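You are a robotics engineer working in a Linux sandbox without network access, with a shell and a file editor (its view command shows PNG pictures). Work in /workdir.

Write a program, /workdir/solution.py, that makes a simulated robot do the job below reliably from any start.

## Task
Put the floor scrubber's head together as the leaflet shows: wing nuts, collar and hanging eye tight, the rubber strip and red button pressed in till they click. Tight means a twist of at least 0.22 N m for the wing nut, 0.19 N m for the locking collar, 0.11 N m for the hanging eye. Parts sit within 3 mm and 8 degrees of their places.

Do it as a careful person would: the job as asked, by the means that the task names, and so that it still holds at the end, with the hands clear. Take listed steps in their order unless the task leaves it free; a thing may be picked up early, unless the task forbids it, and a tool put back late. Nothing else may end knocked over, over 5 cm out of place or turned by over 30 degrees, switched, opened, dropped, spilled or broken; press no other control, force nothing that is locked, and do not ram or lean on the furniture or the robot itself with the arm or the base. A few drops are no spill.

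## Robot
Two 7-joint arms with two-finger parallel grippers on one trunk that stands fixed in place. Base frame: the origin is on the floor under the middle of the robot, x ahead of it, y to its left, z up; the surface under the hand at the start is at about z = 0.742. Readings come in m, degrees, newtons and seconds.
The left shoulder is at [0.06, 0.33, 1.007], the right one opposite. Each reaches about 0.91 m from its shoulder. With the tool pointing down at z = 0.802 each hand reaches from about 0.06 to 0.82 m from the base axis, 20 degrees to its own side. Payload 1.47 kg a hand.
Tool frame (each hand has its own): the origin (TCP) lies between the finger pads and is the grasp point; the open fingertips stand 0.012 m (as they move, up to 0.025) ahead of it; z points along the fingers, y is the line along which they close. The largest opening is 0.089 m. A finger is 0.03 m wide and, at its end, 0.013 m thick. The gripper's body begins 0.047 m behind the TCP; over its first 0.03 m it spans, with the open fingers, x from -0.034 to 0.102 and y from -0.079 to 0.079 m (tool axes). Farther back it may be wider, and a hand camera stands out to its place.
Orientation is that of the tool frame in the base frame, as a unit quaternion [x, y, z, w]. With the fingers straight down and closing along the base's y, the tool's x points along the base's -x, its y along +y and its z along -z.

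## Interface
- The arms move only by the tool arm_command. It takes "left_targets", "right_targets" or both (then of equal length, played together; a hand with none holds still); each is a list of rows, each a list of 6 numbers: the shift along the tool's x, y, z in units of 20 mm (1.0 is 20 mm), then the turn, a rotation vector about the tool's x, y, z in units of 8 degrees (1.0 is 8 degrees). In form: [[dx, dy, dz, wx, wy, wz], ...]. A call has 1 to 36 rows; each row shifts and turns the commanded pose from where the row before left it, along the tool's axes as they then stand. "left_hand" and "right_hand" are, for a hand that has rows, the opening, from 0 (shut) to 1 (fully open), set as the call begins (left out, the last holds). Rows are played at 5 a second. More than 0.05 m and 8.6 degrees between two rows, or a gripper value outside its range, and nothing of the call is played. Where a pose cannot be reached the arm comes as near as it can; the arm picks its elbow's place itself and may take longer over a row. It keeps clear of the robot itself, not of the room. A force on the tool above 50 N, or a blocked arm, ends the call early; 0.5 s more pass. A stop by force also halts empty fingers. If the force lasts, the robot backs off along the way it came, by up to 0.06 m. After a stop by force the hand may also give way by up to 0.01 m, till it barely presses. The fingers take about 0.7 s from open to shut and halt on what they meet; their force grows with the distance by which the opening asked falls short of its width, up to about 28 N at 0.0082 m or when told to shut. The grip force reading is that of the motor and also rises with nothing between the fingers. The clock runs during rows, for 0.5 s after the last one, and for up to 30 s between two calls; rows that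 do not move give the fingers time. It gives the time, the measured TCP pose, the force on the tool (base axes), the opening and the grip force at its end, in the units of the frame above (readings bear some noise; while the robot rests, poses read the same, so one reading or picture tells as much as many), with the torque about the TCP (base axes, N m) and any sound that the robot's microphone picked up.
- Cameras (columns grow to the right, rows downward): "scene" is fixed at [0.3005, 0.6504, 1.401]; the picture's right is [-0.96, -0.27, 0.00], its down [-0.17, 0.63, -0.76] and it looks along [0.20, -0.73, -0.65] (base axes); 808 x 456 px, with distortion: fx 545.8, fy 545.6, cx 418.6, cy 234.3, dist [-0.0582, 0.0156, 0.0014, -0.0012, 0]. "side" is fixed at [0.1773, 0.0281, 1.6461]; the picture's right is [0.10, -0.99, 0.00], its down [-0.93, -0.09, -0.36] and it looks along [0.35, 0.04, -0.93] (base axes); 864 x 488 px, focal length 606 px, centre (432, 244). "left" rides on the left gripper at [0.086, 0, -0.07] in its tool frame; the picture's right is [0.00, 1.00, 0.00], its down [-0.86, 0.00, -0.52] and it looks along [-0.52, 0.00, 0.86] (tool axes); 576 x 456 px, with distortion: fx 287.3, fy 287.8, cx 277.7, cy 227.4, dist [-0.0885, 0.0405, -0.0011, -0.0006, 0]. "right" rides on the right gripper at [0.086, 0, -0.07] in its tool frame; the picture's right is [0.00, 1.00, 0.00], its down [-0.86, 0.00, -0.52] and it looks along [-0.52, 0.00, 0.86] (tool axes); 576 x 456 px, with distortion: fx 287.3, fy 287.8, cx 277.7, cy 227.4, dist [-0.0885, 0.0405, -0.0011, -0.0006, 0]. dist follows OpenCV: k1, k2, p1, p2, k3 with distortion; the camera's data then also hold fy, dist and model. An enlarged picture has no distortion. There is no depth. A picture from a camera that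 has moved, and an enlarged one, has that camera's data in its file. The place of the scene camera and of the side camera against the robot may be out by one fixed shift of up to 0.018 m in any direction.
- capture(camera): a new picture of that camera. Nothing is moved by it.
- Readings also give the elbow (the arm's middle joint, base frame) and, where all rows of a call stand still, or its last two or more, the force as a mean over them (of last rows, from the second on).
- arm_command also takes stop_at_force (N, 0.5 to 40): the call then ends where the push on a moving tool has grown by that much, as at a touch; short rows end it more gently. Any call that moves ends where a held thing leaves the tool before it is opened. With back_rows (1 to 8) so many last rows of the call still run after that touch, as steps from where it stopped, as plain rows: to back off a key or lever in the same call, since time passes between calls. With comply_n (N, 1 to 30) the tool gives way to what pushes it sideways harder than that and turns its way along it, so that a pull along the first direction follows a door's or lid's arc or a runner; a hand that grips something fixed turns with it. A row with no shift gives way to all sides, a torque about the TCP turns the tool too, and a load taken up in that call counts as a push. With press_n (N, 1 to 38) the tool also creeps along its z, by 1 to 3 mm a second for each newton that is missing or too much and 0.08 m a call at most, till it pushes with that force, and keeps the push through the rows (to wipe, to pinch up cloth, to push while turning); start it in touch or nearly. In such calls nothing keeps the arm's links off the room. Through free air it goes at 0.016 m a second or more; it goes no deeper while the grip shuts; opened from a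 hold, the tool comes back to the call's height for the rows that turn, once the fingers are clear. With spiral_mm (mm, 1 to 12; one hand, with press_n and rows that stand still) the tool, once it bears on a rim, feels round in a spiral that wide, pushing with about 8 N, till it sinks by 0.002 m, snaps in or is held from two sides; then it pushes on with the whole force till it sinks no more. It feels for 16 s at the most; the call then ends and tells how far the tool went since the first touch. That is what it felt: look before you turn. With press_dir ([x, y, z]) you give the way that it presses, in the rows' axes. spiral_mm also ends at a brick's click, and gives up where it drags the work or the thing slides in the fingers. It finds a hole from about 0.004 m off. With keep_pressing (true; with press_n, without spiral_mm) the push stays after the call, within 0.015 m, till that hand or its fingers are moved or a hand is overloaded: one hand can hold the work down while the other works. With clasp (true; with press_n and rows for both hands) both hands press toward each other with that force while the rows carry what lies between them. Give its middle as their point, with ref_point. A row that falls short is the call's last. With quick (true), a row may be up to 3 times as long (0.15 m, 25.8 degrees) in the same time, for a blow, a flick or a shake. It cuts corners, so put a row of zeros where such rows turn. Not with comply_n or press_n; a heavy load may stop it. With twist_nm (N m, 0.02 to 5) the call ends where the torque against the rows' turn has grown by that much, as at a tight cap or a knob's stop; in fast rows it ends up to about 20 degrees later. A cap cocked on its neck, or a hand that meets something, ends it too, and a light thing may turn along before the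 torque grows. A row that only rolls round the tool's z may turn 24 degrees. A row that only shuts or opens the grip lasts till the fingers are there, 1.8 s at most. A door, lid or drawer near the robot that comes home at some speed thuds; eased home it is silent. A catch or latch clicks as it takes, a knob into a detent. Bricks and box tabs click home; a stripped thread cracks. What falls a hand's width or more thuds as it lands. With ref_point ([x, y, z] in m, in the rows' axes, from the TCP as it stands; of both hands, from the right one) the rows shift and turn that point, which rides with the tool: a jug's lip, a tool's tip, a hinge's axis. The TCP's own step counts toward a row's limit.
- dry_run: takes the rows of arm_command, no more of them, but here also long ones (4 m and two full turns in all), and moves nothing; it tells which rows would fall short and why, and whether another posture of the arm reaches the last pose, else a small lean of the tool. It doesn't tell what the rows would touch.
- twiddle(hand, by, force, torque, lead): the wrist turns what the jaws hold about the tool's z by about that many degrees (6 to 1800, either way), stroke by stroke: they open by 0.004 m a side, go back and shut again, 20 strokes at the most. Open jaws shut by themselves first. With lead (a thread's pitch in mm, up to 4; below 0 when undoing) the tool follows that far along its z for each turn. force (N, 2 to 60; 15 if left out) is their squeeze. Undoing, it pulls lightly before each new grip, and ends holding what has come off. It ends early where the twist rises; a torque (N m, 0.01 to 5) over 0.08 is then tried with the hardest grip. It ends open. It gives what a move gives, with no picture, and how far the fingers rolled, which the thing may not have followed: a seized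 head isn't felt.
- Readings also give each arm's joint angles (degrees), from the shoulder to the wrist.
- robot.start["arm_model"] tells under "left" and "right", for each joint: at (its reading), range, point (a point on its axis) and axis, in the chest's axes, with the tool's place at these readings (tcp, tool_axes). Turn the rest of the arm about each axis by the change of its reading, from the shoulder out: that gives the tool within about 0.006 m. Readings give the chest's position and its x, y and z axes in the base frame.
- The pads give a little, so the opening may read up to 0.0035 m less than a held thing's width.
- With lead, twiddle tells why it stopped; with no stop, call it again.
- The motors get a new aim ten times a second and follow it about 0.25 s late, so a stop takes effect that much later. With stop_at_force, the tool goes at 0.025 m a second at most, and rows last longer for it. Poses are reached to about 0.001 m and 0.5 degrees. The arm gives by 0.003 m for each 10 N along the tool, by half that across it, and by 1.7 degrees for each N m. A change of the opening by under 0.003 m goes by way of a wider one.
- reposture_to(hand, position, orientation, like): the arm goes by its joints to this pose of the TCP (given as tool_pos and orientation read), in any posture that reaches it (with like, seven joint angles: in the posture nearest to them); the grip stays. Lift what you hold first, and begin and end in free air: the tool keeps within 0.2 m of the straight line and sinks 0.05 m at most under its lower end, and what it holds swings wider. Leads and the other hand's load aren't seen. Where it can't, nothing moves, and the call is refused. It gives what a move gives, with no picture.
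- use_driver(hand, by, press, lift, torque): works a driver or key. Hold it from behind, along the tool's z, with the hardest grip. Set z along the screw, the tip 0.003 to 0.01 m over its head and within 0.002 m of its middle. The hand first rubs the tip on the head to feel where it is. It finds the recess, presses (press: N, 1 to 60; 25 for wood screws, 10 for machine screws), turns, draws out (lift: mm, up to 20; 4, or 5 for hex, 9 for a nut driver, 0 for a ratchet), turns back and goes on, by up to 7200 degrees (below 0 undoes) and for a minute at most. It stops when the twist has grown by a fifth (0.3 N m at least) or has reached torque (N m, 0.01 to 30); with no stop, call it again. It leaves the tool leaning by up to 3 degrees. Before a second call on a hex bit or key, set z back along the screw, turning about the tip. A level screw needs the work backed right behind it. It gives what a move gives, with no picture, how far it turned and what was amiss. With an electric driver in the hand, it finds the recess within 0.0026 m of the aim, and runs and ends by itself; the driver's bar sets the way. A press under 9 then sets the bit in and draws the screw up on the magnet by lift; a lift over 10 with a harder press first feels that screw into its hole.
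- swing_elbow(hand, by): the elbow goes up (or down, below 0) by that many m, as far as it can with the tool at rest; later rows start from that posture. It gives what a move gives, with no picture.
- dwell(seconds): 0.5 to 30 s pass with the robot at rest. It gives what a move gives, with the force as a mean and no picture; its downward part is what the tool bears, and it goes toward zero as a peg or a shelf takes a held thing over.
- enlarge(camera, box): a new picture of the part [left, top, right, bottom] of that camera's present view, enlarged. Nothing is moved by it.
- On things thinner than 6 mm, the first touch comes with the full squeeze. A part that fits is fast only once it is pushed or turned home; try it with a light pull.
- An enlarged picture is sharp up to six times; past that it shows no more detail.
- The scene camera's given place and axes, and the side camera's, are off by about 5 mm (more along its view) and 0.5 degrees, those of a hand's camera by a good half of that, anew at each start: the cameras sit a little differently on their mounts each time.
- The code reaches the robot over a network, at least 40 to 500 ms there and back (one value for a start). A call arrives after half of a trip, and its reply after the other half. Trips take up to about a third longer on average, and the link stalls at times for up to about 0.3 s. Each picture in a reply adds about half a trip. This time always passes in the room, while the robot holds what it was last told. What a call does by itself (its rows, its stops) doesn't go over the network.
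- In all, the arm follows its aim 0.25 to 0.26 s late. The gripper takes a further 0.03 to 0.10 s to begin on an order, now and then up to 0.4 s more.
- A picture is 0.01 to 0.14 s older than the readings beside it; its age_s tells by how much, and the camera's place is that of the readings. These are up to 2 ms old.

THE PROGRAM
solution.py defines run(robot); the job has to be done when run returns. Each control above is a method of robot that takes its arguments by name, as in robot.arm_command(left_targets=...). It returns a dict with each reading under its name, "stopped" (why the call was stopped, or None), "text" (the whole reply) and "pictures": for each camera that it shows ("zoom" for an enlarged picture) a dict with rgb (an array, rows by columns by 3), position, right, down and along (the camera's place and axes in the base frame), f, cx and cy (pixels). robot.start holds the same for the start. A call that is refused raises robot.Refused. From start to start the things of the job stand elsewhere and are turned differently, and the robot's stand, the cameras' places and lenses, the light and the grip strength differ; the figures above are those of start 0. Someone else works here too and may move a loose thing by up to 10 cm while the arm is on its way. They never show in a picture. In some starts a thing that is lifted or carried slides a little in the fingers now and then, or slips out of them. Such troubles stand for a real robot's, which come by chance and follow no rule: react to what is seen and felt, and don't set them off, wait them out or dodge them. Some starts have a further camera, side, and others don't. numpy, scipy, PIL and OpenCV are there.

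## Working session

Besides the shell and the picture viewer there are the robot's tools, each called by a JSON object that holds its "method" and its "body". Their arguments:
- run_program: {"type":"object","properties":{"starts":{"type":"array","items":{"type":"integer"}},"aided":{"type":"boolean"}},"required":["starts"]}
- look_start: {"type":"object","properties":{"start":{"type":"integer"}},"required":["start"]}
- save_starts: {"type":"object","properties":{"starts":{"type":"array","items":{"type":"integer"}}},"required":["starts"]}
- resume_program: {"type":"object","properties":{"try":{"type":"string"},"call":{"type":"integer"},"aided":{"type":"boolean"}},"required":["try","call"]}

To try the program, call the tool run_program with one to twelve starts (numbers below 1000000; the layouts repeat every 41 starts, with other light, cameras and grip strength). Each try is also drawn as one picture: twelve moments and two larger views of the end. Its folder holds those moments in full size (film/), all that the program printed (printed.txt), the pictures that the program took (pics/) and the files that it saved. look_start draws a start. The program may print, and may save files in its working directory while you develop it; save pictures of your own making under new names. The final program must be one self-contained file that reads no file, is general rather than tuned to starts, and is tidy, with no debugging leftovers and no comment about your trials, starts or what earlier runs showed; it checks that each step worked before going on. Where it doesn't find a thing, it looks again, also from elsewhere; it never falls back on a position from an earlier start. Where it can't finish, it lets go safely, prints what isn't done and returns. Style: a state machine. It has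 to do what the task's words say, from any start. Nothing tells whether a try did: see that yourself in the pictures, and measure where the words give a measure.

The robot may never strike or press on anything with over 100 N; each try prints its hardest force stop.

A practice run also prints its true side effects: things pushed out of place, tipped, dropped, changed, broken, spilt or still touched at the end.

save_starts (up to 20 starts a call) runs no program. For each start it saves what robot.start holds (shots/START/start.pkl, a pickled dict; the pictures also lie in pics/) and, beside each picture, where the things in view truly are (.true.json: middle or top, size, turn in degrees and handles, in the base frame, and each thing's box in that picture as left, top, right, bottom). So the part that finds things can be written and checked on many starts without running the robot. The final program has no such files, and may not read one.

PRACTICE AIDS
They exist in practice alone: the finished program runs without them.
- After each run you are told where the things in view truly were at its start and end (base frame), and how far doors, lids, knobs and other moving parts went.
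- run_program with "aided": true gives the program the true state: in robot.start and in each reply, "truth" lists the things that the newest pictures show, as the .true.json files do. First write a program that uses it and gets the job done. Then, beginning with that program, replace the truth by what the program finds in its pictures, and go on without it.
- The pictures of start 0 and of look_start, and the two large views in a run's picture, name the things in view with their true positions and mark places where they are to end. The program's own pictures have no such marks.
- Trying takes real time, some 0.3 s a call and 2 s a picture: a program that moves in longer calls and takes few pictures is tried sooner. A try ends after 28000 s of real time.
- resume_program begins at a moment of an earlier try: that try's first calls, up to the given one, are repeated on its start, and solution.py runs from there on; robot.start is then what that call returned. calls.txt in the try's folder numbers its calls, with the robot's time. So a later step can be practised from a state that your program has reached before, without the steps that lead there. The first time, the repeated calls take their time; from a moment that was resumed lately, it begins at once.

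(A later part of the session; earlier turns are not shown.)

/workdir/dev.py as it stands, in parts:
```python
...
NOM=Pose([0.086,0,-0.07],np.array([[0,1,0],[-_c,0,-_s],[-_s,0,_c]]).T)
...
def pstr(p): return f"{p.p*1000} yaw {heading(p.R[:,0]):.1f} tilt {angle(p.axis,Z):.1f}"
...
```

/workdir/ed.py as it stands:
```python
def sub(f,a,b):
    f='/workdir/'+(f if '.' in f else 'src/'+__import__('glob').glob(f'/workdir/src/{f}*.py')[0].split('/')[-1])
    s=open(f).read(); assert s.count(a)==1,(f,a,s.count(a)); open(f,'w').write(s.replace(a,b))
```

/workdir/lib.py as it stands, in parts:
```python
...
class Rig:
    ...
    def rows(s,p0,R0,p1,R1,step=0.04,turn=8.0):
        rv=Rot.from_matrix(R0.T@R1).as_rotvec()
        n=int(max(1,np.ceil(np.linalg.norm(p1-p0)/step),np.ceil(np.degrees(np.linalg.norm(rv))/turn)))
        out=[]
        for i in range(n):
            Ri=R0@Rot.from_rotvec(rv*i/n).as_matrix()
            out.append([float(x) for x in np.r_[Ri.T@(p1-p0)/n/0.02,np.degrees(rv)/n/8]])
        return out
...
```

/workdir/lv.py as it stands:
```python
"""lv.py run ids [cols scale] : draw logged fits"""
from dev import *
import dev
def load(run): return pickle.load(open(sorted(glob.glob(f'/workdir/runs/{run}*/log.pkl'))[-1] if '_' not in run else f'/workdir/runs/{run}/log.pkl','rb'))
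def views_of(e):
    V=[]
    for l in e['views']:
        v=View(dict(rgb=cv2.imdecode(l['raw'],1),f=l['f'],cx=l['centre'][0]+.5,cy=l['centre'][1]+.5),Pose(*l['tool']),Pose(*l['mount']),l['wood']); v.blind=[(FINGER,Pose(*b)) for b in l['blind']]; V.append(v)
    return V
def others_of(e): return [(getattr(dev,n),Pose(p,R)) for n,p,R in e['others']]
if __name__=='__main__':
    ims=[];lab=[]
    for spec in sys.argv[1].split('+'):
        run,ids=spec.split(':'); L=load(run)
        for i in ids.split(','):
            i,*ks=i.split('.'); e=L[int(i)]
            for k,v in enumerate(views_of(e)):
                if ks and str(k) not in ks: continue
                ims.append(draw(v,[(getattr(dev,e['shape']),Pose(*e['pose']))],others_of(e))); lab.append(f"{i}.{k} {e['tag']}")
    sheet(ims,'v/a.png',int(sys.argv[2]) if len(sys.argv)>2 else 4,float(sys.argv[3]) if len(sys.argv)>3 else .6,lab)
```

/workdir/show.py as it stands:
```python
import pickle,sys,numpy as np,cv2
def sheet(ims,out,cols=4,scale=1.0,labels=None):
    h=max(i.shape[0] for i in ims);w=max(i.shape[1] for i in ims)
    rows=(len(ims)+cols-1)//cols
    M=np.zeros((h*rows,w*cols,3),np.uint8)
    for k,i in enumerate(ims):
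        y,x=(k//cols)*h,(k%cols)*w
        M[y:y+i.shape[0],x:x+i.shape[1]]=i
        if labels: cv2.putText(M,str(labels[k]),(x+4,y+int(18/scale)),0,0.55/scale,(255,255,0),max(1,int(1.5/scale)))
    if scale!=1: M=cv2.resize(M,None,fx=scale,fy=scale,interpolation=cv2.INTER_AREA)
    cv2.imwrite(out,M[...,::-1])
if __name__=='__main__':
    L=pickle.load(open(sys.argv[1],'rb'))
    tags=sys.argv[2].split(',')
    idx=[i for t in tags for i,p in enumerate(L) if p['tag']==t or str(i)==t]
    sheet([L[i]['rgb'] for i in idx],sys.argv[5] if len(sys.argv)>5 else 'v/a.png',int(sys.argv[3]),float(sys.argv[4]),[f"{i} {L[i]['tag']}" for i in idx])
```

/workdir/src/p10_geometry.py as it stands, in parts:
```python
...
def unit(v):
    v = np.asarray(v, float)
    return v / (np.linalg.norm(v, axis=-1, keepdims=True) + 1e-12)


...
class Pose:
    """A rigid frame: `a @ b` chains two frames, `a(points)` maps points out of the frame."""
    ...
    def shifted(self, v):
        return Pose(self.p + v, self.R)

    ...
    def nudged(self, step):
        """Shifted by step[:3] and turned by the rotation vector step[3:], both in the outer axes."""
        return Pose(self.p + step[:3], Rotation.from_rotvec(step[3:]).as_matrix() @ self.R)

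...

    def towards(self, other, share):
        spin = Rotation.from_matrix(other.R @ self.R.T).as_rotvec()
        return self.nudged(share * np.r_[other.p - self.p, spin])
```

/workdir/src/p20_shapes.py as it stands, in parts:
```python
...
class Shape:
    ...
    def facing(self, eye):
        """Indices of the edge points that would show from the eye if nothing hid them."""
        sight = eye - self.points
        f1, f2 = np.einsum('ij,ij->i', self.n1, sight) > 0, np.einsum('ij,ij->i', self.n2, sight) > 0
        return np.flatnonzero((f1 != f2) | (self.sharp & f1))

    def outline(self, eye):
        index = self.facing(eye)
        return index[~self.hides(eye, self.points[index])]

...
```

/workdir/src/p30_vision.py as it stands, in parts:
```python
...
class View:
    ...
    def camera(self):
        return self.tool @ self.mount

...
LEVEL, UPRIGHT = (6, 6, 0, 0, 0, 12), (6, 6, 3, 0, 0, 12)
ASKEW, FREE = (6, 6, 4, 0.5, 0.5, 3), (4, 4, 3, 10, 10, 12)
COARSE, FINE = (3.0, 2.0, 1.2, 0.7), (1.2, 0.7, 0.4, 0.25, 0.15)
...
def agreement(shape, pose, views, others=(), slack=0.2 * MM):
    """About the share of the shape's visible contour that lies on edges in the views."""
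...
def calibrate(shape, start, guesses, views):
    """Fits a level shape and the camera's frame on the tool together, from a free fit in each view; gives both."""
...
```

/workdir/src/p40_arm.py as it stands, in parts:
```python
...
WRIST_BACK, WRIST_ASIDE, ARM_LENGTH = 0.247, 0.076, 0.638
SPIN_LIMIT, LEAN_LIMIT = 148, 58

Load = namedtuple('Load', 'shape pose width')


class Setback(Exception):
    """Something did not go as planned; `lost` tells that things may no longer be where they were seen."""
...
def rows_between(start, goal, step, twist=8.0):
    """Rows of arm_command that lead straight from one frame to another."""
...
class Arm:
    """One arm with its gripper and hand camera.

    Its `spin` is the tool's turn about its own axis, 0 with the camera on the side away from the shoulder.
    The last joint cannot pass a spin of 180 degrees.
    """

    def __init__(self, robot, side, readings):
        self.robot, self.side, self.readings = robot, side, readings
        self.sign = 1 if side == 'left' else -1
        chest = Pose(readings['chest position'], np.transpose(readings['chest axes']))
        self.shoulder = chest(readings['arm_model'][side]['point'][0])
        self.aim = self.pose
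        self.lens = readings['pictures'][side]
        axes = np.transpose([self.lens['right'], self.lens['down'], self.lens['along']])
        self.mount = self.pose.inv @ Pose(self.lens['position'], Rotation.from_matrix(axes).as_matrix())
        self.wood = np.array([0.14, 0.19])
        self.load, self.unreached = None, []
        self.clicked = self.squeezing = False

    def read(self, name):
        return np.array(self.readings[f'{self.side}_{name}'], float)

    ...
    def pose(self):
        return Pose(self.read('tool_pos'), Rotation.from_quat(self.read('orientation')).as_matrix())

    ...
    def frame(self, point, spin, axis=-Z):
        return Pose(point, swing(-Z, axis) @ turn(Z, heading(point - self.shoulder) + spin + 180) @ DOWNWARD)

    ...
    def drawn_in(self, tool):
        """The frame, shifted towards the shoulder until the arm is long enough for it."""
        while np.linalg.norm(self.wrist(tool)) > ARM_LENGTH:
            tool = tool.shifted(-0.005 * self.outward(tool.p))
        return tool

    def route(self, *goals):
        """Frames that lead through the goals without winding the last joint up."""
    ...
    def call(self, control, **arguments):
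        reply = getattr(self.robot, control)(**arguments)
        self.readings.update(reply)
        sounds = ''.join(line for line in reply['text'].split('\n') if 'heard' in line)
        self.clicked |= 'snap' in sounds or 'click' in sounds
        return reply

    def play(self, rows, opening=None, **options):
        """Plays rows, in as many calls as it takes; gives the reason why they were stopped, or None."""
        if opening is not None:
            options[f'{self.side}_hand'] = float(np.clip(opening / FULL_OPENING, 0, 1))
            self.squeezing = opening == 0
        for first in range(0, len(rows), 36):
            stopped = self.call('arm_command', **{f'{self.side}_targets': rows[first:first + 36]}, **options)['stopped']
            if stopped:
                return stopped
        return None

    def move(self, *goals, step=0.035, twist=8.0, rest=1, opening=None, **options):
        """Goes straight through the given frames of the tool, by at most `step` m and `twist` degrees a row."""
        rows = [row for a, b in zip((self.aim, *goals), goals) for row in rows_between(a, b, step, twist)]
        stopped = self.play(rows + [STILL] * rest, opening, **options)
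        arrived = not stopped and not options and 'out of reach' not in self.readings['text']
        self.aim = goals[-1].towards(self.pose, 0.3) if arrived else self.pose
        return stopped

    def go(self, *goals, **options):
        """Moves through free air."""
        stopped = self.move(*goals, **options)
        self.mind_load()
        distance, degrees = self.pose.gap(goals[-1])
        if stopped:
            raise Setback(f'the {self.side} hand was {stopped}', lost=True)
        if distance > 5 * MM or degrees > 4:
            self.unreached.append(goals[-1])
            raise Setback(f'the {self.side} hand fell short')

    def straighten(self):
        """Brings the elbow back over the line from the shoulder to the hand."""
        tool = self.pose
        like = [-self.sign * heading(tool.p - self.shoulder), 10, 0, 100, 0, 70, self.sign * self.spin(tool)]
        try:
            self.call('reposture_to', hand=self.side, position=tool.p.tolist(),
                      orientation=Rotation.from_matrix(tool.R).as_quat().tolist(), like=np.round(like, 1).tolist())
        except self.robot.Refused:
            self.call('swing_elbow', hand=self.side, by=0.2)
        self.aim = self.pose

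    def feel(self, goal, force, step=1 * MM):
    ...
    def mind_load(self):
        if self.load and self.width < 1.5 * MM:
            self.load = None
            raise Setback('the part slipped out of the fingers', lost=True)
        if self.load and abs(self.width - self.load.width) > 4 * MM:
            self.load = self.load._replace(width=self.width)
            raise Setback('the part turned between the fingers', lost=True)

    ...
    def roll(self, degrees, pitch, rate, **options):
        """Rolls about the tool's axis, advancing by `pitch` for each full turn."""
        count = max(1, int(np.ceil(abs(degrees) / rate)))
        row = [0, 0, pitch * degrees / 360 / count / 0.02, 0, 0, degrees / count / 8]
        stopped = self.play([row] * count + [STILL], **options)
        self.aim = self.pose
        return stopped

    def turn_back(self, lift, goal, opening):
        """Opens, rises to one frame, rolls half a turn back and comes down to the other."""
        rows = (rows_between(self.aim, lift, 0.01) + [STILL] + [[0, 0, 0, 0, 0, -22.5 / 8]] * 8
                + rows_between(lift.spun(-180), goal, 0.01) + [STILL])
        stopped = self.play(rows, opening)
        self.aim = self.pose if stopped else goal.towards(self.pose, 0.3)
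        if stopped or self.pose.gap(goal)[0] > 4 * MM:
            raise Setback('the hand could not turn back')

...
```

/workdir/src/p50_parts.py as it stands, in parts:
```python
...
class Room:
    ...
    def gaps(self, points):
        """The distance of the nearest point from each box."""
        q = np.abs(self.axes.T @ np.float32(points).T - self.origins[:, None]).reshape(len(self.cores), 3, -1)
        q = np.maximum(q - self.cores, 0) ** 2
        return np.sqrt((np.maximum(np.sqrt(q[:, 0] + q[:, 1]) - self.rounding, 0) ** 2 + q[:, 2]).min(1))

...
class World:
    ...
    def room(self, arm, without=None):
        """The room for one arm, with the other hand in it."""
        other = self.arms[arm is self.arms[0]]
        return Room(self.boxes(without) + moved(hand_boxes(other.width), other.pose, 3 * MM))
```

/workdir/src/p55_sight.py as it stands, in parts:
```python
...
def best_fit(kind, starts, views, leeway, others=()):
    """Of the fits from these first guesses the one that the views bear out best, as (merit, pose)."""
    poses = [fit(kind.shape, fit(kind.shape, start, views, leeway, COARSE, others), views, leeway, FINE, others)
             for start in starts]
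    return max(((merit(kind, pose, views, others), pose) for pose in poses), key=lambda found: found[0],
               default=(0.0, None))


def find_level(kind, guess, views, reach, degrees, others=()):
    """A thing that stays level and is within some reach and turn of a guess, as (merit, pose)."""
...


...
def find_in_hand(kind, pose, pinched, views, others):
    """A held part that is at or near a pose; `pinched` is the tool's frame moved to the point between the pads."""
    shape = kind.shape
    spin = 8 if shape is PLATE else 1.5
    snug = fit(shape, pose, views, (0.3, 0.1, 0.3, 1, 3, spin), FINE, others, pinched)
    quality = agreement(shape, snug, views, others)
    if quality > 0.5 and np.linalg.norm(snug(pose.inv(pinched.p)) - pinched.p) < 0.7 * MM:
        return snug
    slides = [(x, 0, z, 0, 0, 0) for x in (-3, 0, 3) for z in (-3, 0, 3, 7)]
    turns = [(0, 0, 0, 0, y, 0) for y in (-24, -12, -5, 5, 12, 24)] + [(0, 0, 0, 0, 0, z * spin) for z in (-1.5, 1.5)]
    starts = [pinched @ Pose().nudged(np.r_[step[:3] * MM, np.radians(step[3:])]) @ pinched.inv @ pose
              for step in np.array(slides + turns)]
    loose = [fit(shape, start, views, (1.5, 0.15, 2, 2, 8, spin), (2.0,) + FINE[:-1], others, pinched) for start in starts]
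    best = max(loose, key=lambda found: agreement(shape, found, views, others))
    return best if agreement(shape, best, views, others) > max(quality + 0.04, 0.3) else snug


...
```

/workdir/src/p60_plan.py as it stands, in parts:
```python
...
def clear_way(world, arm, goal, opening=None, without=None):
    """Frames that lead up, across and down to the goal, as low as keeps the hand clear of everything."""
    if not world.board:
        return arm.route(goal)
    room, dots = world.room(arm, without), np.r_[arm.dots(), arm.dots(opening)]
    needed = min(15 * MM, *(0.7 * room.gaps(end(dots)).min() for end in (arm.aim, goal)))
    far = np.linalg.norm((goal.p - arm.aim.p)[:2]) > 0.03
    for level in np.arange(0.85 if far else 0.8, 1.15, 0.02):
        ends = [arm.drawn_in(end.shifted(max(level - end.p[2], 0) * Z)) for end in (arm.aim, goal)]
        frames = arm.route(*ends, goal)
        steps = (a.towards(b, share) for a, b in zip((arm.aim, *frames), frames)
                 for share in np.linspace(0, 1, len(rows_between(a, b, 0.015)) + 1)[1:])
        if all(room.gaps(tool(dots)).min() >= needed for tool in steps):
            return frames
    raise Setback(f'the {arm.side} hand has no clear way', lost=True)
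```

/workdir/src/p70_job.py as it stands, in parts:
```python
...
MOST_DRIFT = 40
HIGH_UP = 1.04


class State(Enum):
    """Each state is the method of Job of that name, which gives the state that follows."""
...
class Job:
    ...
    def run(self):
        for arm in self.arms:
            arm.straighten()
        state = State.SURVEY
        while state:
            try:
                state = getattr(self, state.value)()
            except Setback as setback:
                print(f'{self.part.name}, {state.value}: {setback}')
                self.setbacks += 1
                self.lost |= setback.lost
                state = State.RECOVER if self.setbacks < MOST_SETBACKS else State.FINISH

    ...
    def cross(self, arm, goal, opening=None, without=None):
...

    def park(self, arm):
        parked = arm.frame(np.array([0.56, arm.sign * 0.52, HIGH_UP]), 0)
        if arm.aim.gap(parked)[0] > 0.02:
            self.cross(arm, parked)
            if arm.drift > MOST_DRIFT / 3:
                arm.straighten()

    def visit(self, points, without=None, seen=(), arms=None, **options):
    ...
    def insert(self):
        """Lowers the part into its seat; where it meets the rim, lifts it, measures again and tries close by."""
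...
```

```bash
cd /workdir && python q.py 028 21 26 | cut -c1-190 | head -150; cat dev.py | head -60
```

```text
== 028_start21
[276s c96] CARRY wing nut
    !! left arm_command stopped in row 8 (left hand): the held thing left the tool; the commanded pose is now the measured one []
    left j [ 3.6 37.6 -5.5 83.4 3.7 59.3 17.9] p [689.2 336.9 851.5] aimgap 0.0 F [0. 1.2 0.2]
    right j [-17.1 11. -4.2 91. 0.7 78. -0.5] p [ 559.5 -520.6 1042. ] aimgap 0.9 F [-0.4 0.6 1.4]
    >>> wing nut, carry: the part slipped out of the fingers
[278s c97] RECOVER wing nut
[323s c124] SORT wing nut
    STRIP #19 q0.32 moved [ 0.44 -2.25] -0.04
[362s c124] LOOK wing nut
    part #20 q0.01 [699.94 362.48 744.39] yaw 76.3 tilt 15.6 err[-36.53 -84.35 -0.22] tt0
    left j [ 10.6 40. -18.5 86.1 14. 56.3 97.9] p [683.2 369. 824.5] aimgap 0.9 F [0.5 0. 0.2]
    right j [-19.2 11. -1.7 91.3 0.2 77.7 -0.4] p [ 560.2 -518.9 1040.7] aimgap 0.2 F [-0.4 -0.5 -0.2]
    >>> wing nut, look: it is not where it was seen
[392s c130] RECOVER wing nut
[438s c160] SORT wing nut
    wing nut [557.05 331.56 751.83] yaw 135.5 tilt 105.5 err[-171.36 -110.74 -4.78] tt0
[470s c160] LOOK wing nut
    part #22 q0.24 [563. 341.15 753.73] yaw 47.9 tilt 108.4 err[-165.71 -114.63 -3.35] tt0
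    left j [ 15. 19.1 -15.1 119.3 7.5 42.5 101. ] p [566. 325.2 819.8] aimgap 0.3 F [ 0.2 0.3 -0.2]
    right j [-10.9 11. -11.3 91.5 2.2 77.5 -1.8] p [ 559.5 -520.9 1040.7] aimgap 0.9 F [-1.1 0.7 -0.3]
    >>> wing nut, look: it is not where it was seen
[489s c165] RECOVER wing nut
[621s c231] SCREW wing nut
    twists 9: [0.257, 0.29, 0.293, 0.367]
[859s c326] PLAN wing nut
    8 dry runs failed
[901s c360] SCREW wing nut
    left j [ -25.5 56.6 26. 76.7 31.8 62.8 -117.2] p [698.2 255.8 793.3] aimgap 0.4 F [-0.2 1. 0. ]
    right j [ 20.5 63.8 28.3 47.3 -27.6 64.7 -75.5] p [686.6 71.4 833.5] aimgap 2.9 F [ 0.3 -0.6 -0.7]
    >>> wing nut, screw: the hand could not turn back
[936s c376] RECOVER wing nut
[957s c389] SCREW wing nut
    left j [ -36.9 63.6 44.7 77.3 11.7 58.9 -106.9] p [697.9 255.1 793.6] aimgap 0.1 F [-0.2 0.5 -0.5]
    right j [ 20.1 63.7 29. 48.2 -28.5 64.4 -74.9] p [684.9 71.9 831.5] aimgap 4.0 F [0.3 0.3 0.1]
    >>> wing nut, screw: the hand could not turn back
[994s c403] RECOVER wing nut
[1017s c418] SCREW wing nut
    left j [-38.3 62.6 49.6 80.2 -3.2 55.2 -96. ] p [698.4 255.8 793.7] aimgap 0.5 F [ 0.1 0.4 -0.1]
    right j [ 20.2 64.4 30.1 46.8 -29.4 65.2 -74.8] p [685.3 74.5 832.7] aimgap 3.1 F [-0.3 -0.4 -0.6]
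    >>> wing nut, screw: the hand could not turn back
[1071s c438] RECOVER wing nut
[1091s c453] SCREW wing nut
    left j [-38.3 62.7 49.9 80.1 -3.9 55.2 -95.5] p [698.4 254.6 794. ] aimgap 0.6 F [ 0.1 -0.9 0.4]
    right j [ 16.3 66.1 39.3 47.8 -39.2 66.5 -71.3] p [686.3 70.7 830.7] aimgap 2.8 F [0.2 0.4 0.3]
    >>> wing nut, screw: the hand could not turn back
[1128s c470] RECOVER wing nut
[1151s c488] SCREW wing nut
    left j [ -42.1 69. 53.8 76.4 -0.2 59.5 -101. ] p [698.8 262.7 795.4] aimgap 0.2 F [-0.8 1. 0.2]
    right j [ 22.5 62.6 22.9 48.8 -21.9 62.8 -77.3] p [684.5 73.3 829.2] aimgap 3.9 F [ 0.2 -0.6 -1.1]
    >>> wing nut, screw: the hand could not turn back
[1186s c502] RECOVER wing nut
[1205s c517] SCREW wing nut
    !! right arm_command stopped in row 9 (right hand): the held thing left the tool; the commanded pose is now the measured one []
    twists 14: [0.207, 0.247, 0.29, 0.393]
[1458s c665] SCREW locking collar
    twists 4: [-0.167, 0.137, 0.18, 0.34]
[1604s c726] PICK hanging eye
    left cost 23.6 w25.5 point in tool [-12.5 0. 22.37] lean -42 picklean 57 spin 39 (180, 0) side 0
[1637s c753] SCREW hanging eye
    left j [ 7.9 41.2 -1.6 81. 1. 57.9 84.7] p [695. 255.4 829.3] aimgap 3.0 F [0. 0. 0.5]
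    right j [ -5.1 60.9 35.1 76.6 30.2 39.3 -100.2] p [694.2 10.9 793.1] aimgap 0.2 F [-1.3 -0.9 0.9]
    >>> hanging eye, screw: the hand could not turn back
[1711s c777] RECOVER hanging eye
[1726s c789] SCREW hanging eye
    twists 4: [-0.133, 0.14, 0.19, 0.41]
[1882s c867] PRESS red button
    snap
[1915s c888] MAKE_ROOM rubber strip
[1951s c911] PICK rubber strip
    hand #124 q0.39 d[ 0.51 -0.16 -4.19] r[-0.18 0.92 0.04] err[-0.01 0.4 3.03] tt2
[1966s c922] CARRY rubber strip
    hand #126 q0.36 d[ 0.03 -0.03 0.33] r[ 0.82 -0.55 -0.01] err[-0.28 -0.45 2.7 ] tt2
[1981s c929] INSERT_STRIP rubber strip
    snap
[1842s real 2012 sim 1546 c945] FINISH rubber strip
    >>> The scrubber head is put together.
== 028_start26
[227s c68] CARRY socket plate
    BLOCK #12 q0.21 moved [2.42 0.32] 0.04
    left j [ 11.6 28.2 15.2 94.6 -7.6 59.3 -56.1] p [592. 88.6 878.5] aimgap 0.8 F [-0.8 -0.4 -0.2]
    right j [-18.1 10.8 -2.9 91.6 0.5 77.6 -0.2] p [ 559. -519. 1040.] aimgap 0.5 F [-0.2 -0.8 0.1]
    >>> socket plate, carry: the block is not where it was
[235s c72] RECOVER socket plate
[283s c104] SORT socket plate
    STRIP #13 q0.23 moved [0.64 2.25] -0.63
[376s c112] PICK socket plate
    hand #15 q0.40 d[ 0.24 -0.24 1.67] r[1.34 0.06 0.47] err[ 0.75 0.74 -0.88] tt0
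[392s c121] CARRY socket plate
    BLOCK #16 q0.23 moved [0.24 1.74] 0.25
    left j [ 8.6 28.5 18.8 94.8 -9.6 59.5 -55. ] p [591.5 89.9 878.2] aimgap 0.5 F [ 0.2 -0.4 -1.1]
    right j [ -9.5 11.2 -12.9 91.3 2.7 77.6 -2.2] p [ 559.9 -520.8 1040.9] aimgap 0.9 F [-0.5 0.4 -0.5]
    >>> socket plate, carry: the block is not where it was
[399s c125] RECOVER socket plate
[440s c156] SORT socket plate
    STRIP #17 q0.25 moved [-2.2 2.27] 0.09
[499s c164] PLAN socket plate
    1 dry runs failed
[502s c167] PICK socket plate
    hand #19 q0.40 d[-1.75 0.07 1.99] r[-0.71 1.1 -0.68] err[-1.31 1.57 -3.6 ] tt0
[514s c176] CARRY socket plate
    hand #21 q0.39 d[-0.01 -0.01 0.01] r[-0.06 0.09 -0.14] err[-1.12 0.73 -2.78] tt1
[525s c182] INSERT socket plate
    BLOCK #22 q0.50 moved [-3.13 -1.39] -0.66
    hand #23 q0.36 d[ 1. 0.02 -0.32] r[ 0.76 -7.58 1.03] err[-0.55 1.05 -3.07] tt9
    hand #24 q0.37 d[ 0.64 -0.06 -0.26] r[ 0.49 -4.11 1. ] err[-0.89 0.72 -2.55] tt6
    3 touches
[574s c210] LOOK wing nut
    part #28 q0.09 [617.93 284.69 751.99] yaw -48.8 tilt 105.5 err[-20.15 25.51 -4.62] tt0
    left j [ 11.1 19.8 -2.6 110.2 1.4 50.1 60.1] p [590. 248.4 857.4] aimgap 1.1 F [-0.7 0. -0.1]
    right j [-17.1 11. -4.2 91.4 0.7 77.8 -0.7] p [ 559.1 -520.2 1040.7] aimgap 0.7 F [-0.1 0. 0.4]
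    >>> wing nut, look: it is not where it was seen
[584s c214] RECOVER wing nut
[623s c245] SORT wing nut
    STRIP #29 q0.31 moved [-1.03 0.54] 0.05
    hanging eye [ 491.16 -128. 749.05] yaw 24.8 tilt 0.0 err[0.16 1. 4.12] tt0
    red button [ 625.29 -152.63 748.62] yaw -3.1 tilt 10.6 err[-0.89 -0.2 4.46] tt0
[679s c252] PICK wing nut
    left cost 11.2 w2.8 point in tool [ 9. 0. 19.97] lean 16 picklean 16 spin -24 (0, 0) side 0
    left j [-11.2 27.1 17.1 121. -0.9 18.5 -26.2] p [618.5 259.7 783.4] aimgap 0.0 F [-0.9 0.7 0.5]
    right j [-21.3 10.8 0.5 91.6 0. 77.4 -0.1] p [ 559.3 -520.1 1040.1] aimgap 0.2 F [ 0.3 -0.5 1.3]
    >>> wing nut, pick: the fingers met something on the way down
[684s c256] RECOVER wing nut
[698s c264] PICK wing nut
    left cost 11.2 w2.8 point in tool [ 5. 0. 20.97] lean 24 picklean 24 spin -24 (0, 0) side 0
    left j [-20.4 27.8 25.6 126.5 1.7 7.1 -32.2] p [618.8 260.4 784. ] aimgap 0.0 F [-0.2 -1.2 0.4]
    right j [-21.3 10.8 0.5 91.6 0. 77.4 -0.1] p [ 559.3 -520.1 1040.1] aimgap 0.2 F [-0.2 -0.1 0.6]
    >>> wing nut, pick: the fingers met something on the way down
[702s c268] RECOVER wing nut
[715s c276] PICK wing nut
    left cost 11.1 w2.8 point in tool [ 0. 0. 21.97] lean 0 picklean 0 spin -23 (0, 0) side 0
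    hand #33 q0.41 d[ 1.65 -0.54 -2.26] r[-1.77 2.57 -0.57] err[ 2.19 -0.86 2.57] tt1
[724s c283] CARRY wing nut
    hand #35 q0.42 d[ 0.38 -0.14 1.22] r[ 0.44 0.89 -0.6 ] err[ 1.14 -2.37 2.36] tt3
[733s c288] INSERT wing nut
    hand #37 q0.40 d[-0.03 -0.05 -0.01] r[ 0.4 -0.27 -0.04] err[ 0.45 -2.9 2.56] tt4
    hand #38 q0.41 d[-0. -0.02 -0.01] r[ 0.21 0.13 -0.04] err[ 0.87 -2.19 2.65] tt3
    hand #39 q0.41 d[ 0.01 -0.01 -0. ] r[ 0.09 -0.04 -0.03] err[ 1.2 -2.87 2.56] tt4
    hand #41 q0.42 d[-0.01 0. -0.02] r[ 0.07 0.06 -0.02] err[ 0.84 -2.69 2.67] tt3
    hand #42 q0.42 d[-4.34 -0.22 5.59] r[-0.1 -3.1 1.6] err[ 1.2 2.63 -2.97] tt3
    6 touches
[779s c326] SCREW wing nut
    left j [ 11.8 25.3 8. 106.6 -3.7 48.7 67.7] p [582.8 148.3 833. ] aimgap 3.0 F [-0.1 0.8 0.1]
    right j [ -7.6 43.6 31.9 100.2 30.6 37. -103.9] p [606. -29.5 793.3] aimgap 0.5 F [-0.8 -0.1 -0.2]
    >>> wing nut, screw: the hand could not turn back
[942s c374] RECOVER wing nut
[960s c386] SCREW wing nut
    twists 9: [0.26, 0.15, 0.303, 0.42]
[1104s c474] SCREW wing nut
    left j [ -19.4 33.8 17.3 112. 55.2 52.5 -132.5] p [588.1 214.3 794.5] aimgap 0.3 F [ 2.2 -0.8 0.5]
"""dev helper: execs all src parts into this namespace"""
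import glob,pickle,sys,os,time
for _f in sorted(glob.glob('/workdir/src/p*.py')): exec(compile(open(_f).read(),_f,'exec'))
from show import sheet
np.set_printoptions(precision=2,suppress=True,linewidth=170)
def draw(view,items,others=()):
    im=view.rgb.copy()
    for k,(shape,pose) in enumerate(items):
        px=view.contour(shape,pose,others)[1]
        for a in px: cv2.circle(im,tuple(int(x) for x in np.round(a*16)),16,[(0,255,255),(255,0,255),(0,255,0),(255,255,0)][k%4],-1,cv2.LINE_AA,4)
    return im
_c,_s=np.cos(np.radians(31.17)),np.sin(np.radians(31.17))
NOM=Pose([0.086,0,-0.07],np.array([[0,1,0],[-_c,0,-_s],[-_s,0,_c]]).T)
def mountx(x): return NOM@Pose(np.array(x[3:])*MM,Rotation.from_rotvec(np.array(x[:3])*MM).as_matrix())
def pstr(p): return f"{p.p*1000} yaw {heading(p.R[:,0]):.1f} tilt {angle(p.axis,Z):.1f}"
def unpack(l):
    raw=l['raw'] if l['raw'].ndim==3 else cv2.imdecode(l['raw'],1)
    v=View(dict(rgb=raw,f=l['f'],cx=l['centre'][0]+.5,cy=l['centre'][1]+.5),Pose(*l['tool']),Pose(*l['mount']),l.get('wood',np.array([.14,.19])))
    if 'width' in l: v.blind=[(FINGER,v.tool@f) for f in fingers(l['width'])]
    v.side=l.get('side'); v.tag=l['tag']
    return v
def survey(s):
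    L,T=pickle.load(open(sorted(glob.glob(f'/workdir/runs/*_start{s}/survey.pkl'))[-1],'rb'))
    return [unpack(l) for l in L],T
def ortho(v,z=.744,x0=.38,x1=.86,y0=-.42,y1=.56,px=0.001):
    ys,xs=np.meshgrid(np.arange(y1,y0,-px),np.arange(x1,x0,-px))
    P=np.stack([xs,ys,np.full_like(xs,z)],-1); return cv2.remap(v.rgb,v.project(P).astype(np.float32),None,cv2.INTER_LINEAR)
```

```bash
cd /workdir && sed -n '/SORT socket plate/,/LOOK socket/p' runs/028_start21/printed.txt | head -14; grep -n -A40 'CARRY wing nut' runs/028_start21/printed.txt | sed -n 1,75p | cut -c1-170; ls runs/028_start21; cat runs/028_start21/*.txt | grep -i -n 'someone\|moved by\|shift' | head
```

```text
[101s real 103 sim 60 c50] SORT socket plate
      STRIP #9 q0.41 moved [ 0.68 -2.37] 0.04
      socket plate [613.89 322.16 744.61] yaw 81.3 tilt 0.0 err[-0.11  0.16  0.41] tt0
      wing nut [688.3  375.99 744.95] yaw 140.5 tilt 0.0 err[ 0.3  -0.01  0.7 ] tt0
      wing nut [661.63 -46.97 744.39] yaw 77.5 tilt 0.0 err[-0.37  0.03  0.14] tt0
      collet [625.38  69.07 744.51] yaw 1.7 tilt 0.0 err[ 0.38  0.07 -0.14] tt0
      locking collar [ 738.55 -103.77  744.59] yaw 3.2 tilt 0.0 err[-0.45  0.23  0.59] tt0
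      hanging eye [591.71 -85.83 752.58] yaw -91.7 tilt 98.7 err[0.86 0.72 0.85] tt100
      red button [621.24 145.54 744.55] yaw 1.3 tilt 0.0 err[ 0.24 -0.46  0.55] tt0
      rubber strip [760.05 190.8  744.  ] yaw 90.0 tilt 0.0 err[0.05 0.8  0.  ] tt0
[101s real 183 sim 60 c50] CHOOSE socket plate
[101s real 183 sim 60 c50] LOOK socket plate
56:[220s real 276 sim 126 c96] CARRY wing nut
57-      !! left arm_command stopped in row 8 (left hand): the held thing left the tool; the commanded pose is now the measured one []
58-      left j [ 3.6 37.6 -5.5 83.4  3.7 59.3 17.9] p [689.2 336.9 851.5] aimgap 0.0 F [0.  1.2 0.2]
59-      right j [-17.1  11.   -4.2  91.    0.7  78.   -0.5] p [ 559.5 -520.6 1042. ] aimgap 0.9 F [-0.4  0.6  1.4]
60-wing nut, carry: the part slipped out of the fingers
61-[222s real 278 sim 128 c97] RECOVER wing nut
62-[225s real 279 sim 129 c99] SURVEY wing nut
63-[259s real 323 sim 159 c124] SORT wing nut
64-      STRIP #19 q0.32 moved [ 0.44 -2.25] -0.04
65-      wing nut [678.73 381.1  745.54] yaw 140.2 tilt 0.0 err[-0.27 -0.9   1.29] tt0
66-      wing nut [661.49 -47.24 745.19] yaw 76.5 tilt 0.0 err[-0.51 -0.24  0.94] tt0
67-      collet [625.51  69.13 745.66] yaw 4.2 tilt 0.0 err[0.51 0.13 1.01] tt0
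68-      locking collar [ 738.32 -103.17  745.86] yaw -5.1 tilt 0.0 err[-0.68  0.83  1.86] tt0
69-      hanging eye [591.75 -85.61 753.27] yaw -91.1 tilt 98.7 err[0.89 0.74 1.54] tt100
70-      red button [621.27 145.35 745.46] yaw -2.3 tilt 0.0 err[ 0.27 -0.65  1.46] tt0
71-      rubber strip [759.93 190.56 744.  ] yaw 89.9 tilt 0.0 err[-0.07  0.56  0.  ] tt0
72-[259s real 362 sim 159 c124] CHOOSE wing nut
73-[259s real 362 sim 159 c124] LOOK wing nut
74-      reposture_to right [ -8.7  11.3 -13.5] [-19.2  11.   -1.6]
75-      part #20 q0.01 [699.94 362.48 744.39] yaw 76.3 tilt 15.6 err[-36.53 -84.35  -0.22] tt0
76-      left j [ 10.6  40.  -18.5  86.1  14.   56.3  97.9] p [683.2 369.  824.5] aimgap 0.9 F [0.5 0.  0.2]
77-      right j [-19.2  11.   -1.7  91.3   0.2  77.7  -0.4] p [ 560.2 -518.9 1040.7] aimgap 0.2 F [-0.4 -0.5 -0.2]
78-wing nut, look: it is not where it was seen
79-[305s real 392 sim 185 c130] RECOVER wing nut
80-[311s real 397 sim 190 c132] SURVEY wing nut
81-[350s real 438 sim 220 c160] SORT wing nut
82-      STRIP #21 q0.39 moved [ 0.22 -1.99] 0.05
83-      wing nut [557.05 331.56 751.83] yaw 135.5 tilt 105.5 err[-171.36 -110.74   -4.78] tt0
84-      wing nut [661.82 -47.17 743.41] yaw 76.9 tilt 0.0 err[-0.18 -0.17 -0.84] tt0
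85-      collet [625.62  68.94 743.58] yaw 1.4 tilt 0.0 err[ 0.62 -0.06 -1.07] tt0
86-      locking collar [ 738.44 -104.2   744.38] yaw 1.9 tilt 0.0 err[-0.56 -0.2   0.38] tt0
87-      hanging eye [592.12 -86.01 750.89] yaw -92.2 tilt 98.7 err[ 1.27  0.67 -0.84] tt100
88-      red button [621.68 145.66 743.64] yaw 4.7 tilt 0.0 err[ 0.68 -0.34 -0.36] tt0
89-      rubber strip [759.67 190.34 744.  ] yaw 90.0 tilt 0.0 err[-0.33  0.34  0.  ] tt0
90-[350s real 470 sim 220 c160] CHOOSE wing nut
91-[350s real 470 sim 220 c160] LOOK wing nut
92-      part #22 q0.24 [563.   341.15 753.73] yaw 47.9 tilt 108.4 err[-165.71 -114.63   -3.35] tt0
93-      left j [ 15.   19.1 -15.1 119.3   7.5  42.5 101. ] p [566.  325.2 819.8] aimgap 0.3 F [ 0.2  0.3 -0.2]
94-      right j [-10.9  11.  -11.3  91.5   2.2  77.5  -1.8] p [ 559.5 -520.9 1040.7] aimgap 0.9 F [-1.1  0.7 -0.3]
95-wing nut, look: it is not where it was seen
96-[395s real 489 sim 236 c165] RECOVER wing nut
--
119:[502s real 599 sim 292 c214] CARRY wing nut
120-      BLOCK #26 q0.61 moved [-0.22  0.02] 0.02
121-      hand #27 q0.63 d[-0.07 -0.03 -0.03] r[ 0.13  0.65 -0.14] err[ 0.12  0.11 -0.46] tt0
122-[508s real 606 sim 298 c219] INSERT wing nut
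123-      feel 2 TOUCH off [-0.48  0.3  -0.2 ] F [-0.7  0.3  0.5] held [-0.5   0.41 11.08] yaw 0.1 tilt 0.2
124-[518s real 610 sim 302 c223] CHECK wing nut
125-      BLOCK #28 q0.75 moved [-0.19 -0.29] 0.21
126-      BLOCK #29 q0.67 moved [0.12 0.1 ] 0.00
127-      seated #30 q0.63 [-0.18 -0.14 10.76] yaw 90.3 tilt 0.2 err[ 0.21 -0.24 -0.49] tt0
128-[526s real 621 sim 309 c231] SCREW wing nut
129-      BLOCK #31 q0.59 moved [-0.37  0.04] -0.10
130-      feel 4 free off [-0.15  0.21 -0.2 ] F [ 0.5 -0.9  0.3] 
131-      BLOCK #32 q0.56 moved [ 0.47 -0.13] -0.11
132-      feel 4 free off [0.44 0.26 0.63] F [ 0.6 -0.1 -0.7] 
133-      !! left arm_command stopped in row 9 (left hand): the torque grew by the amount asked; the commanded pose is now the measured one []
134-      twist 0.027 spin -6 w 11.6 F [-0.4  0.4  0.9]
135-      twist 0.000 spin -11 w 11.6 F [-1.2  0.7  1.2]
136-      twist 0.177 spin -16 w 11.6 F [ 1.3 -0.6  0.3]
137-      twist 0.087 spin -21 w 11.6 F [ 0.  -0.1  0.3]
138-      twist 0.170 spin -26 w 11.6 F [ 0.1 -0.3  0.4]
139-      twist 0.257 spin -31 w 12.1 F [1.2 0.2 0.1]
140-      twist 0.290 spin -36 w 12.1 F [ 0.8 -0.9 -0.1]
141-      twist 0.293 spin -41 w 12.1 F [0.6 0.4 2.2]
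142-      twist 0.367 spin -46 w 12.1 F [ 2.4 -0.4  2. ]
143-      widths [57.8, 12.0, 12.6, 12.3, 11.9, 12.4, 12.0, 12.6, 12.4, 12.0, 11.9, 11.9, 11.9, 11.6]
144-[680s real 829 sim 514 c312] CHECK wing nut
145-      BLOCK #33 q0.65 moved [0.06 0.53] -0.11
146-      BLOCK #34 q0.63 moved [-0.32 -0.15] -0.05
147-      seated #35 q0.44 [ 0.2  -0.02  4.98] yaw 48.8 tilt 0.4 err[ 0.05 -0.33 -0.27] tt0
148-[695s real 846 sim 525 c321] CHOOSE wing nut
149-[695s real 846 sim 525 c321] LOOK wing nut
150-      part #36 q0.65 [661.64 -47.03 743.45] yaw 76.5 tilt 0.0 err[-0.36 -0.03 -0.8 ] tt0
151-[714s real 859 sim 536 c326] PLAN wing nut
calls.txt
film
film.png
log.pkl
pics
printed.txt
solution.py
```

```bash
cd /workdir && cat > /tmp/e1.py <<'EOF'
import sys; sys.path.insert(0,'/workdir')
from ed import sub
# 1 aim bookkeeping
sub('p10','''    def towards(self, other, share):
        spin = Rotation.from_matrix(other.R @ self.R.T).as_rotvec()
        return self.nudged(share * np.r_[other.p - self.p, spin])
''','''    def step_to(self, other):
        return np.r_[other.p - self.p, Rotation.from_matrix(other.R @ self.R.T).as_rotvec()]

    def towards(self, other, share):
        return self.nudged(share * self.step_to(other))
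''')
sub('p40','''SPIN_LIMIT, LEAN_LIMIT = 148, 58
''','''SPIN_LIMIT, LEAN_LIMIT = 148, 58
# The covariance with which the tool comes to rest about its commanded pose.
SCATTER = np.diag(np.repeat([0.45 * MM, np.radians(0.25)], 3) ** 2)
''')
sub('p40','''    The last joint cannot pass a spin of 180 degrees.
''','''    The last joint cannot pass a spin of 180 degrees. Rows start from the commanded pose, which no reading gives
    exactly: `aim` is the estimate of it and `doubt` that estimate's covariance.
''')
sub('p40','''        self.aim = self.pose
        self.lens =''','''        self.aim, self.doubt = self.pose, SCATTER
        self.lens =''')
sub('p40','''        for first in range(0, len(rows), 36):
            stopped = self.call('arm_command', **{f'{self.side}_targets': rows[first:first + 36]}, **options)['stopped']
            if stopped:
                return stopped
        return None
''','''        for first in range(0, len(rows), 36):
            some = rows[first:first + 36]
            reply = self.call('arm_command', **{f'{self.side}_targets': some}, **options)
            if reply['stopped'] or 'out of reach' in reply['text']:
                self.aim, self.doubt = self.pose, SCATTER
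                return reply['stopped']
            self.track(some)
        return None

    def track(self, rows):
        """Carries the aim along the rows, and corrects it by the reading if the hand has come to rest freely."""
        start, lever = self.aim, np.eye(6)
        for row in rows:
            self.aim = self.aim @ Pose().nudged(np.multiply(row, np.repeat([0.02, np.radians(8)], 3)))
        lever[:3, 3:] = np.cross(self.aim.p - start.p, np.eye(3))
        self.doubt = lever @ self.doubt @ lever.T + 0.01 * SCATTER
        bound = self.squeezing and not self.load and self.width > 1.5 * MM
        if rows[-1] is STILL and len(rows) > 1 and not bound and np.linalg.norm(self.read('ft_force')) < 3:
            gain = self.doubt @ np.linalg.inv(self.doubt + SCATTER)
            self.aim, self.doubt = self.aim.nudged(gain @ self.aim.step_to(self.pose)), self.doubt - gain @ self.doubt
''')
sub('p40','''        stopped = self.play(rows + [STILL] * rest, opening, **options)
        arrived = not stopped and not options and 'out of reach' not in self.readings['text']
        self.aim = goals[-1].towards(self.pose, 0.3) if arrived else self.pose
        return stopped
''','''        return self.play(rows + [STILL] * rest, opening, **options)
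''')
sub('p40','''        stopped = self.move(*goals, **options)
        self.mind_load()
''','''        allowed = 5 * MM + 0.015 * self.aim.gap(goals[-1])[0]
        stopped = self.move(*goals, **options)
        self.mind_load()
''')
sub('p40','if distance > 5 * MM or degrees > 4:','if distance > allowed or degrees > 4:')
sub('p40','''    def straighten(self):
        """Brings the elbow back over the line from the shoulder to the hand."""
        tool = self.pose
''','''    def straighten(self, tool):
        """Goes by the joints to a frame high up, with the elbow over the line from the shoulder to the hand."""
''')
sub('p40','''            self.call('swing_elbow', hand=self.side, by=0.2)
        self.aim = self.pose
''','''            self.call('swing_elbow', hand=self.side, by=0.2)
        self.aim, self.doubt = self.pose, SCATTER
''')
sub('p40','''        stopped = self.play([row] * count + [STILL], **options)
        self.aim = self.pose
        return stopped
''','''        return self.play([row] * count + [STILL], **options)
''')
sub('p40','''        stopped = self.play(rows, opening)
        self.aim = self.pose if stopped else goal.towards(self.pose, 0.3)
        if stopped or self.pose.gap(goal)[0] > 4 * MM:
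''','''        if self.play(rows, opening) or self.pose.gap(goal)[0] > 4 * MM:
''')
sub('p40','''        self.mount = self.pose.inv @''','''        self.parking = self.frame(np.array([0.56, self.sign * 0.52, HIGH_UP]), 0)
        self.mount = self.pose.inv @''')
sub('p40','''SPIN_LIMIT, LEAN_LIMIT = 148, 58
''','''SPIN_LIMIT, LEAN_LIMIT = 148, 58
HIGH_UP = 1.04
''')
sub('p70','''HIGH_UP = 1.04
''','')
sub('p70','''            arm.straighten()
        state = State.SURVEY''','''            arm.straighten(arm.parking)
        state = State.SURVEY''')
sub('p70','''            arm.straighten()
        arm.go(''','''            arm.straighten(arm.pose)
        arm.go(''')
sub('p70','''        parked = arm.frame(np.array([0.56, arm.sign * 0.52, HIGH_UP]), 0)
        if arm.aim.gap(parked)[0] > 0.02:
            self.cross(arm, parked)
            if arm.drift > MOST_DRIFT / 3:
                arm.straighten()
''','''        if arm.aim.gap(arm.parking)[0] > 0.02:
            self.cross(arm, arm.parking)
            if arm.drift > MOST_DRIFT / 3:
                arm.straighten(arm.parking)
''')
# 2 grazing edges
sub('p20','''        """Indices of the edge points that would show from the eye if nothing hid them."""
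        sight = eye - self.points
        f1, f2 = np.einsum('ij,ij->i', self.n1, sight) > 0, np.einsum('ij,ij->i', self.n2, sight) > 0
        return np.flatnonzero((f1 != f2) | (self.sharp & f1))
''','''        """Indices of the edge points that would show from the eye if nothing hid them.

        The far edge of a face that is seen almost edge-on is left out, as it cannot be told from the near one.
        """
        sight = unit(eye - self.points)
        f1, f2 = np.einsum('ij,ij->i', self.n1, sight), np.einsum('ij,ij->i', self.n2, sight)
        return np.flatnonzero(np.where(self.sharp, np.maximum(f1, f2) > 0.2, f1 * f2 < 0))
''')
sub('p30','ASKEW, FREE = (6, 6, 4, 0.5, 0.5, 3)','ASKEW, FREE = (6, 6, 4, 0.2, 0.2, 3)')
# 4 clear way
sub('p60','''    far = np.linalg.norm((goal.p - arm.aim.p)[:2]) > 0.03
    for level in np.arange(0.85 if far else 0.8, 1.15, 0.02):
        ends = [arm.drawn_in(end.shifted(max(level - end.p[2], 0) * Z)) for end in (arm.aim, goal)]
        frames = arm.route(*ends, goal)
        steps = (a.towards(b, share) for a, b in zip((arm.aim, *frames), frames)
                 for share in np.linspace(0, 1, len(rows_between(a, b, 0.015)) + 1)[1:])
        if all(room.gaps(tool(dots)).min() >= needed for tool in steps):
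            return frames
    raise Setback(f'the {arm.side} hand has no clear way', lost=True)
''','''    far = np.linalg.norm((goal.p - arm.aim.p)[:2]) > 0.03

    def rise(end, level):
        height = max(level - end.p[2], 0)
        return [arm.drawn_in(end.shifted(h * Z)) for h in np.linspace(0, height, int(height / HOVER) + 2)[1:]]

    for gap in (needed, min(needed, 6 * MM), min(needed, 2.5 * MM)):
        for level in np.arange(0.85 if far else 0.8, 1.15, 0.02):
            frames = arm.route(*rise(arm.aim, level), *rise(goal, level)[::-1], goal)
            steps = (a.towards(b, share) for a, b in zip((arm.aim, *frames), frames)
                     for share in np.linspace(0, 1, len(rows_between(a, b, 0.015)) + 1)[1:])
            if all(room.gaps(tool(dots)).min() >= gap for tool in steps):
                return frames
    raise Setback(f'the {arm.side} hand has no clear way', lost=True)
''')
# 3
sub('p55','(0.3, 0.1, 0.3, 1, 3, spin)','(0.3, 0.3, 0.3, 1, 3, spin)')
sub('p55','(1.5, 0.15, 2, 2, 8, spin)','(1.5, 0.4, 2, 2, 8, spin)')
EOF
python /tmp/e1.py && cat > /tmp/t7.py <<'EOF'
import sys; sys.path.insert(0,'/workdir')
from lv import *
L=load('028_start26')
for i,e in enumerate(L[:10]): print(i,e['tag'],e['shape'],len(e['views']),pstr(Pose(*e['pose'])))
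for k in (3,7):
    e=L[k]; V=views_of(e)
    for v in V: v.mount=NOM
    views=[];guesses=[]
    for j in range(3):
        pair=V[2*j:2*j+2]; g=Pose(*L[k-3+j]['guess'])
        m0=Pose(*L[k-3+j]['views'][0]['mount'])
        for v in pair: v.mount=m0
        level=find_level(BLOCK_KIND,g,pair,0.016,4)[1]
        starts=[level.shifted(f*MM*unit(level.p-pair[0].camera.p)) for f in(-5,0,5)]
        q,p=best_fit(BLOCK_KIND,starts,pair,ASKEW); print('  pair',q,pstr(p))
        views+=pair; guesses+=[p]*2
    b,m=calibrate(BLOCK,level,guesses,views)
    d=NOM.inv@m
    print(pstr(b),d.p*1000,Rotation.from_matrix(d.R).as_rotvec(degrees=True),[round(agreement(BLOCK,b,views[k:k+2]),2) for k in(0,2,4)])
EOF
python /tmp/t7.py; grep -h 'mount' runs/028_start*/printed.txt; grep -h "part #" runs/02[5-8]_start*/printed.txt | awk '{print $3}' | sort | uniq -c | head -30
```

```text
0 level BLOCK 2 [599.84  90.23 796.  ] yaw -85.4 tilt 0.0
1 level BLOCK 2 [596.88  91.   796.  ] yaw -85.6 tilt 0.0
2 level BLOCK 2 [596.93  94.59 796.  ] yaw -85.1 tilt 0.0
3 cal BLOCK 6 [599.06  90.34 796.  ] yaw -85.5 tilt 0.0
4 level BLOCK 2 [597.24  89.7  796.  ] yaw -85.3 tilt 0.0
5 level BLOCK 2 [600.11  87.3  796.  ] yaw -85.3 tilt 0.0
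6 level BLOCK 2 [600.28  90.73 796.  ] yaw -85.4 tilt 0.0
7 cal BLOCK 6 [598.87  89.68 796.  ] yaw -85.4 tilt 0.0
8 level BOARD 0 [576.39  56.42 744.  ] yaw -0.4 tilt 0.0
9 level STRIP 0 [662.16 140.7  744.  ] yaw 89.6 tilt 0.0
  pair 0.3270687022510204 [599.65  90.89 796.46] yaw -85.4 tilt 0.1
  pair 0.6438034351039427 [596.46  87.19 791.79] yaw -85.5 tilt 0.1
  pair 0.47930936841984695 [597.76  94.43 795.36] yaw -85.5 tilt 0.2
[599.04  91.55 796.  ] yaw -85.5 tilt 0.0 [ 3.06 -1.41 -2.68] [ 0.45 -0.4  -0.23] [0.3, 0.19, 0.45]
  pair 0.41221045967828934 [597.63  87.45 795.23] yaw -85.3 tilt 0.3
  pair 0.5706243129206736 [599.38  89.42 792.96] yaw -85.3 tilt 0.2
  pair 0.46859419979114636 [600.22  90.87 794.94] yaw -85.4 tilt 0.2
[598.88  89.56 796.  ] yaw -85.4 tilt 0.0 [-2.67  1.4  -1.01] [-0.21  0.8   0.44] [0.4, 0.29, 0.44]
      mount d[-0.76  1.9  -4.07] r[ 0.22 -0.15 -0.11] [0.6, 0.57, 0.47, 0.29, 0.46, 0.47] 3
      mount d[ 1.66 -0.08 -5.29] r[-0.12  0.11  0.01] [0.51, 0.58, 0.6, 0.6, 0.67, 0.41] 7
      !! left arm_command stopped in row 10 (left hand): the torque grew by the amount asked; the commanded pose is now the measured one []
      !! right arm_command stopped in row 12 (right hand): the torque grew by the amount asked; the commanded pose is now the measured one []
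      !! right arm_command stopped in row 22 (right hand): the torque grew by the amount asked; the commanded pose is now the measured one []
      !! left arm_command stopped in row 15 (left hand): the torque grew by the amount asked; the commanded pose is now the measured one []
      mount d[ 0.32 -0.11  1.  ] r[ 0.1  -0.03  0.01] [0.21, 0.41, 0.57, 0.61, 0.74, 0.54] 3
      mount d[-1.2  -2.51  3.11] r[-0.07  0.11  0.06] [0.68, 0.35, 0.64, 0.54, 0.54, 0.62] 7
      !! left arm_command stopped in row 9 (left hand): the torque grew by the amount asked; the commanded pose is now the measured one []
      !! right arm_command stopped in row 15 (right hand): the torque grew by the amount asked; the commanded pose is now the measured one []
      !! left arm_command stopped in row 22 (left hand): the torque grew by the amount asked; the commanded pose is now the measured one []
      !! left arm_command stopped in row 10 (left hand): the torque grew by the amount asked; the commanded pose is now the measured one []
      mount d[ 0.6  -2.01 -5.59] r[0.16 0.12 0.09] [0.46, 0.69, 0.56, 0.38, 0.78, 0.55] 3
      mount d[-2.62  1.65 -1.18] r[-0.14  0.79  0.43] [0.5, 0.31, 0.3, 0.3, 0.54, 0.25] 7
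      !! left arm_command stopped in row 10 (left hand): the torque grew by the amount asked; the commanded pose is now the measured one []
      !! right arm_command stopped in row 4 (right hand): the torque grew by the amount asked; the commanded pose is now the measured one []
      !! left arm_command stopped in row 22 (left hand): the torque grew by the amount asked; the commanded pose is now the measured one []
      !! left arm_command stopped in row 8 (left hand): the torque grew by the amount asked; the commanded pose is now the measured one []
      mount d[-0.22 -0.11  1.59] r[ 0.39  0.1  -0.12] [0.59, 0.56, 0.64, 0.43, 0.7, 0.45] 3
      mount d[ 0.26 -2.24 -2.94] r[-0.22  0.14 -0.13] [0.57, 0.54, 0.66, 0.43, 0.41, 0.54] 7
      !! left arm_command stopped in row 10 (left hand): the torque grew by the amount asked; the commanded pose is now the measured one []
      !! right arm_command stopped in row 18 (right hand): the torque grew by the amount asked; the commanded pose is now the measured one []
      !! right arm_command stopped in row 23 (right hand): the torque grew by the amount asked; the commanded pose is now the measured one []
      !! left arm_command stopped in row 21 (left hand): the torque grew by the amount asked; the commanded pose is now the measured one []
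      1 q0.01
      1 q0.09
      3 q0.24
      1 q0.25
      1 q0.28
      1 q0.32
      1 q0.34
      2 q0.37
      3 q0.38
      1 q0.39
      2 q0.40
      3 q0.43
      1 q0.44
      2 q0.45
      1 q0.47
      5 q0.48
      2 q0.50
      1 q0.52
      1 q0.53
      1 q0.54
      1 q0.55
      1 q0.56
      1 q0.58
      1 q0.62
      2 q0.63
      2 q0.64
      3 q0.65
      3 q0.66
      2 q0.67
      1 q0.68
```

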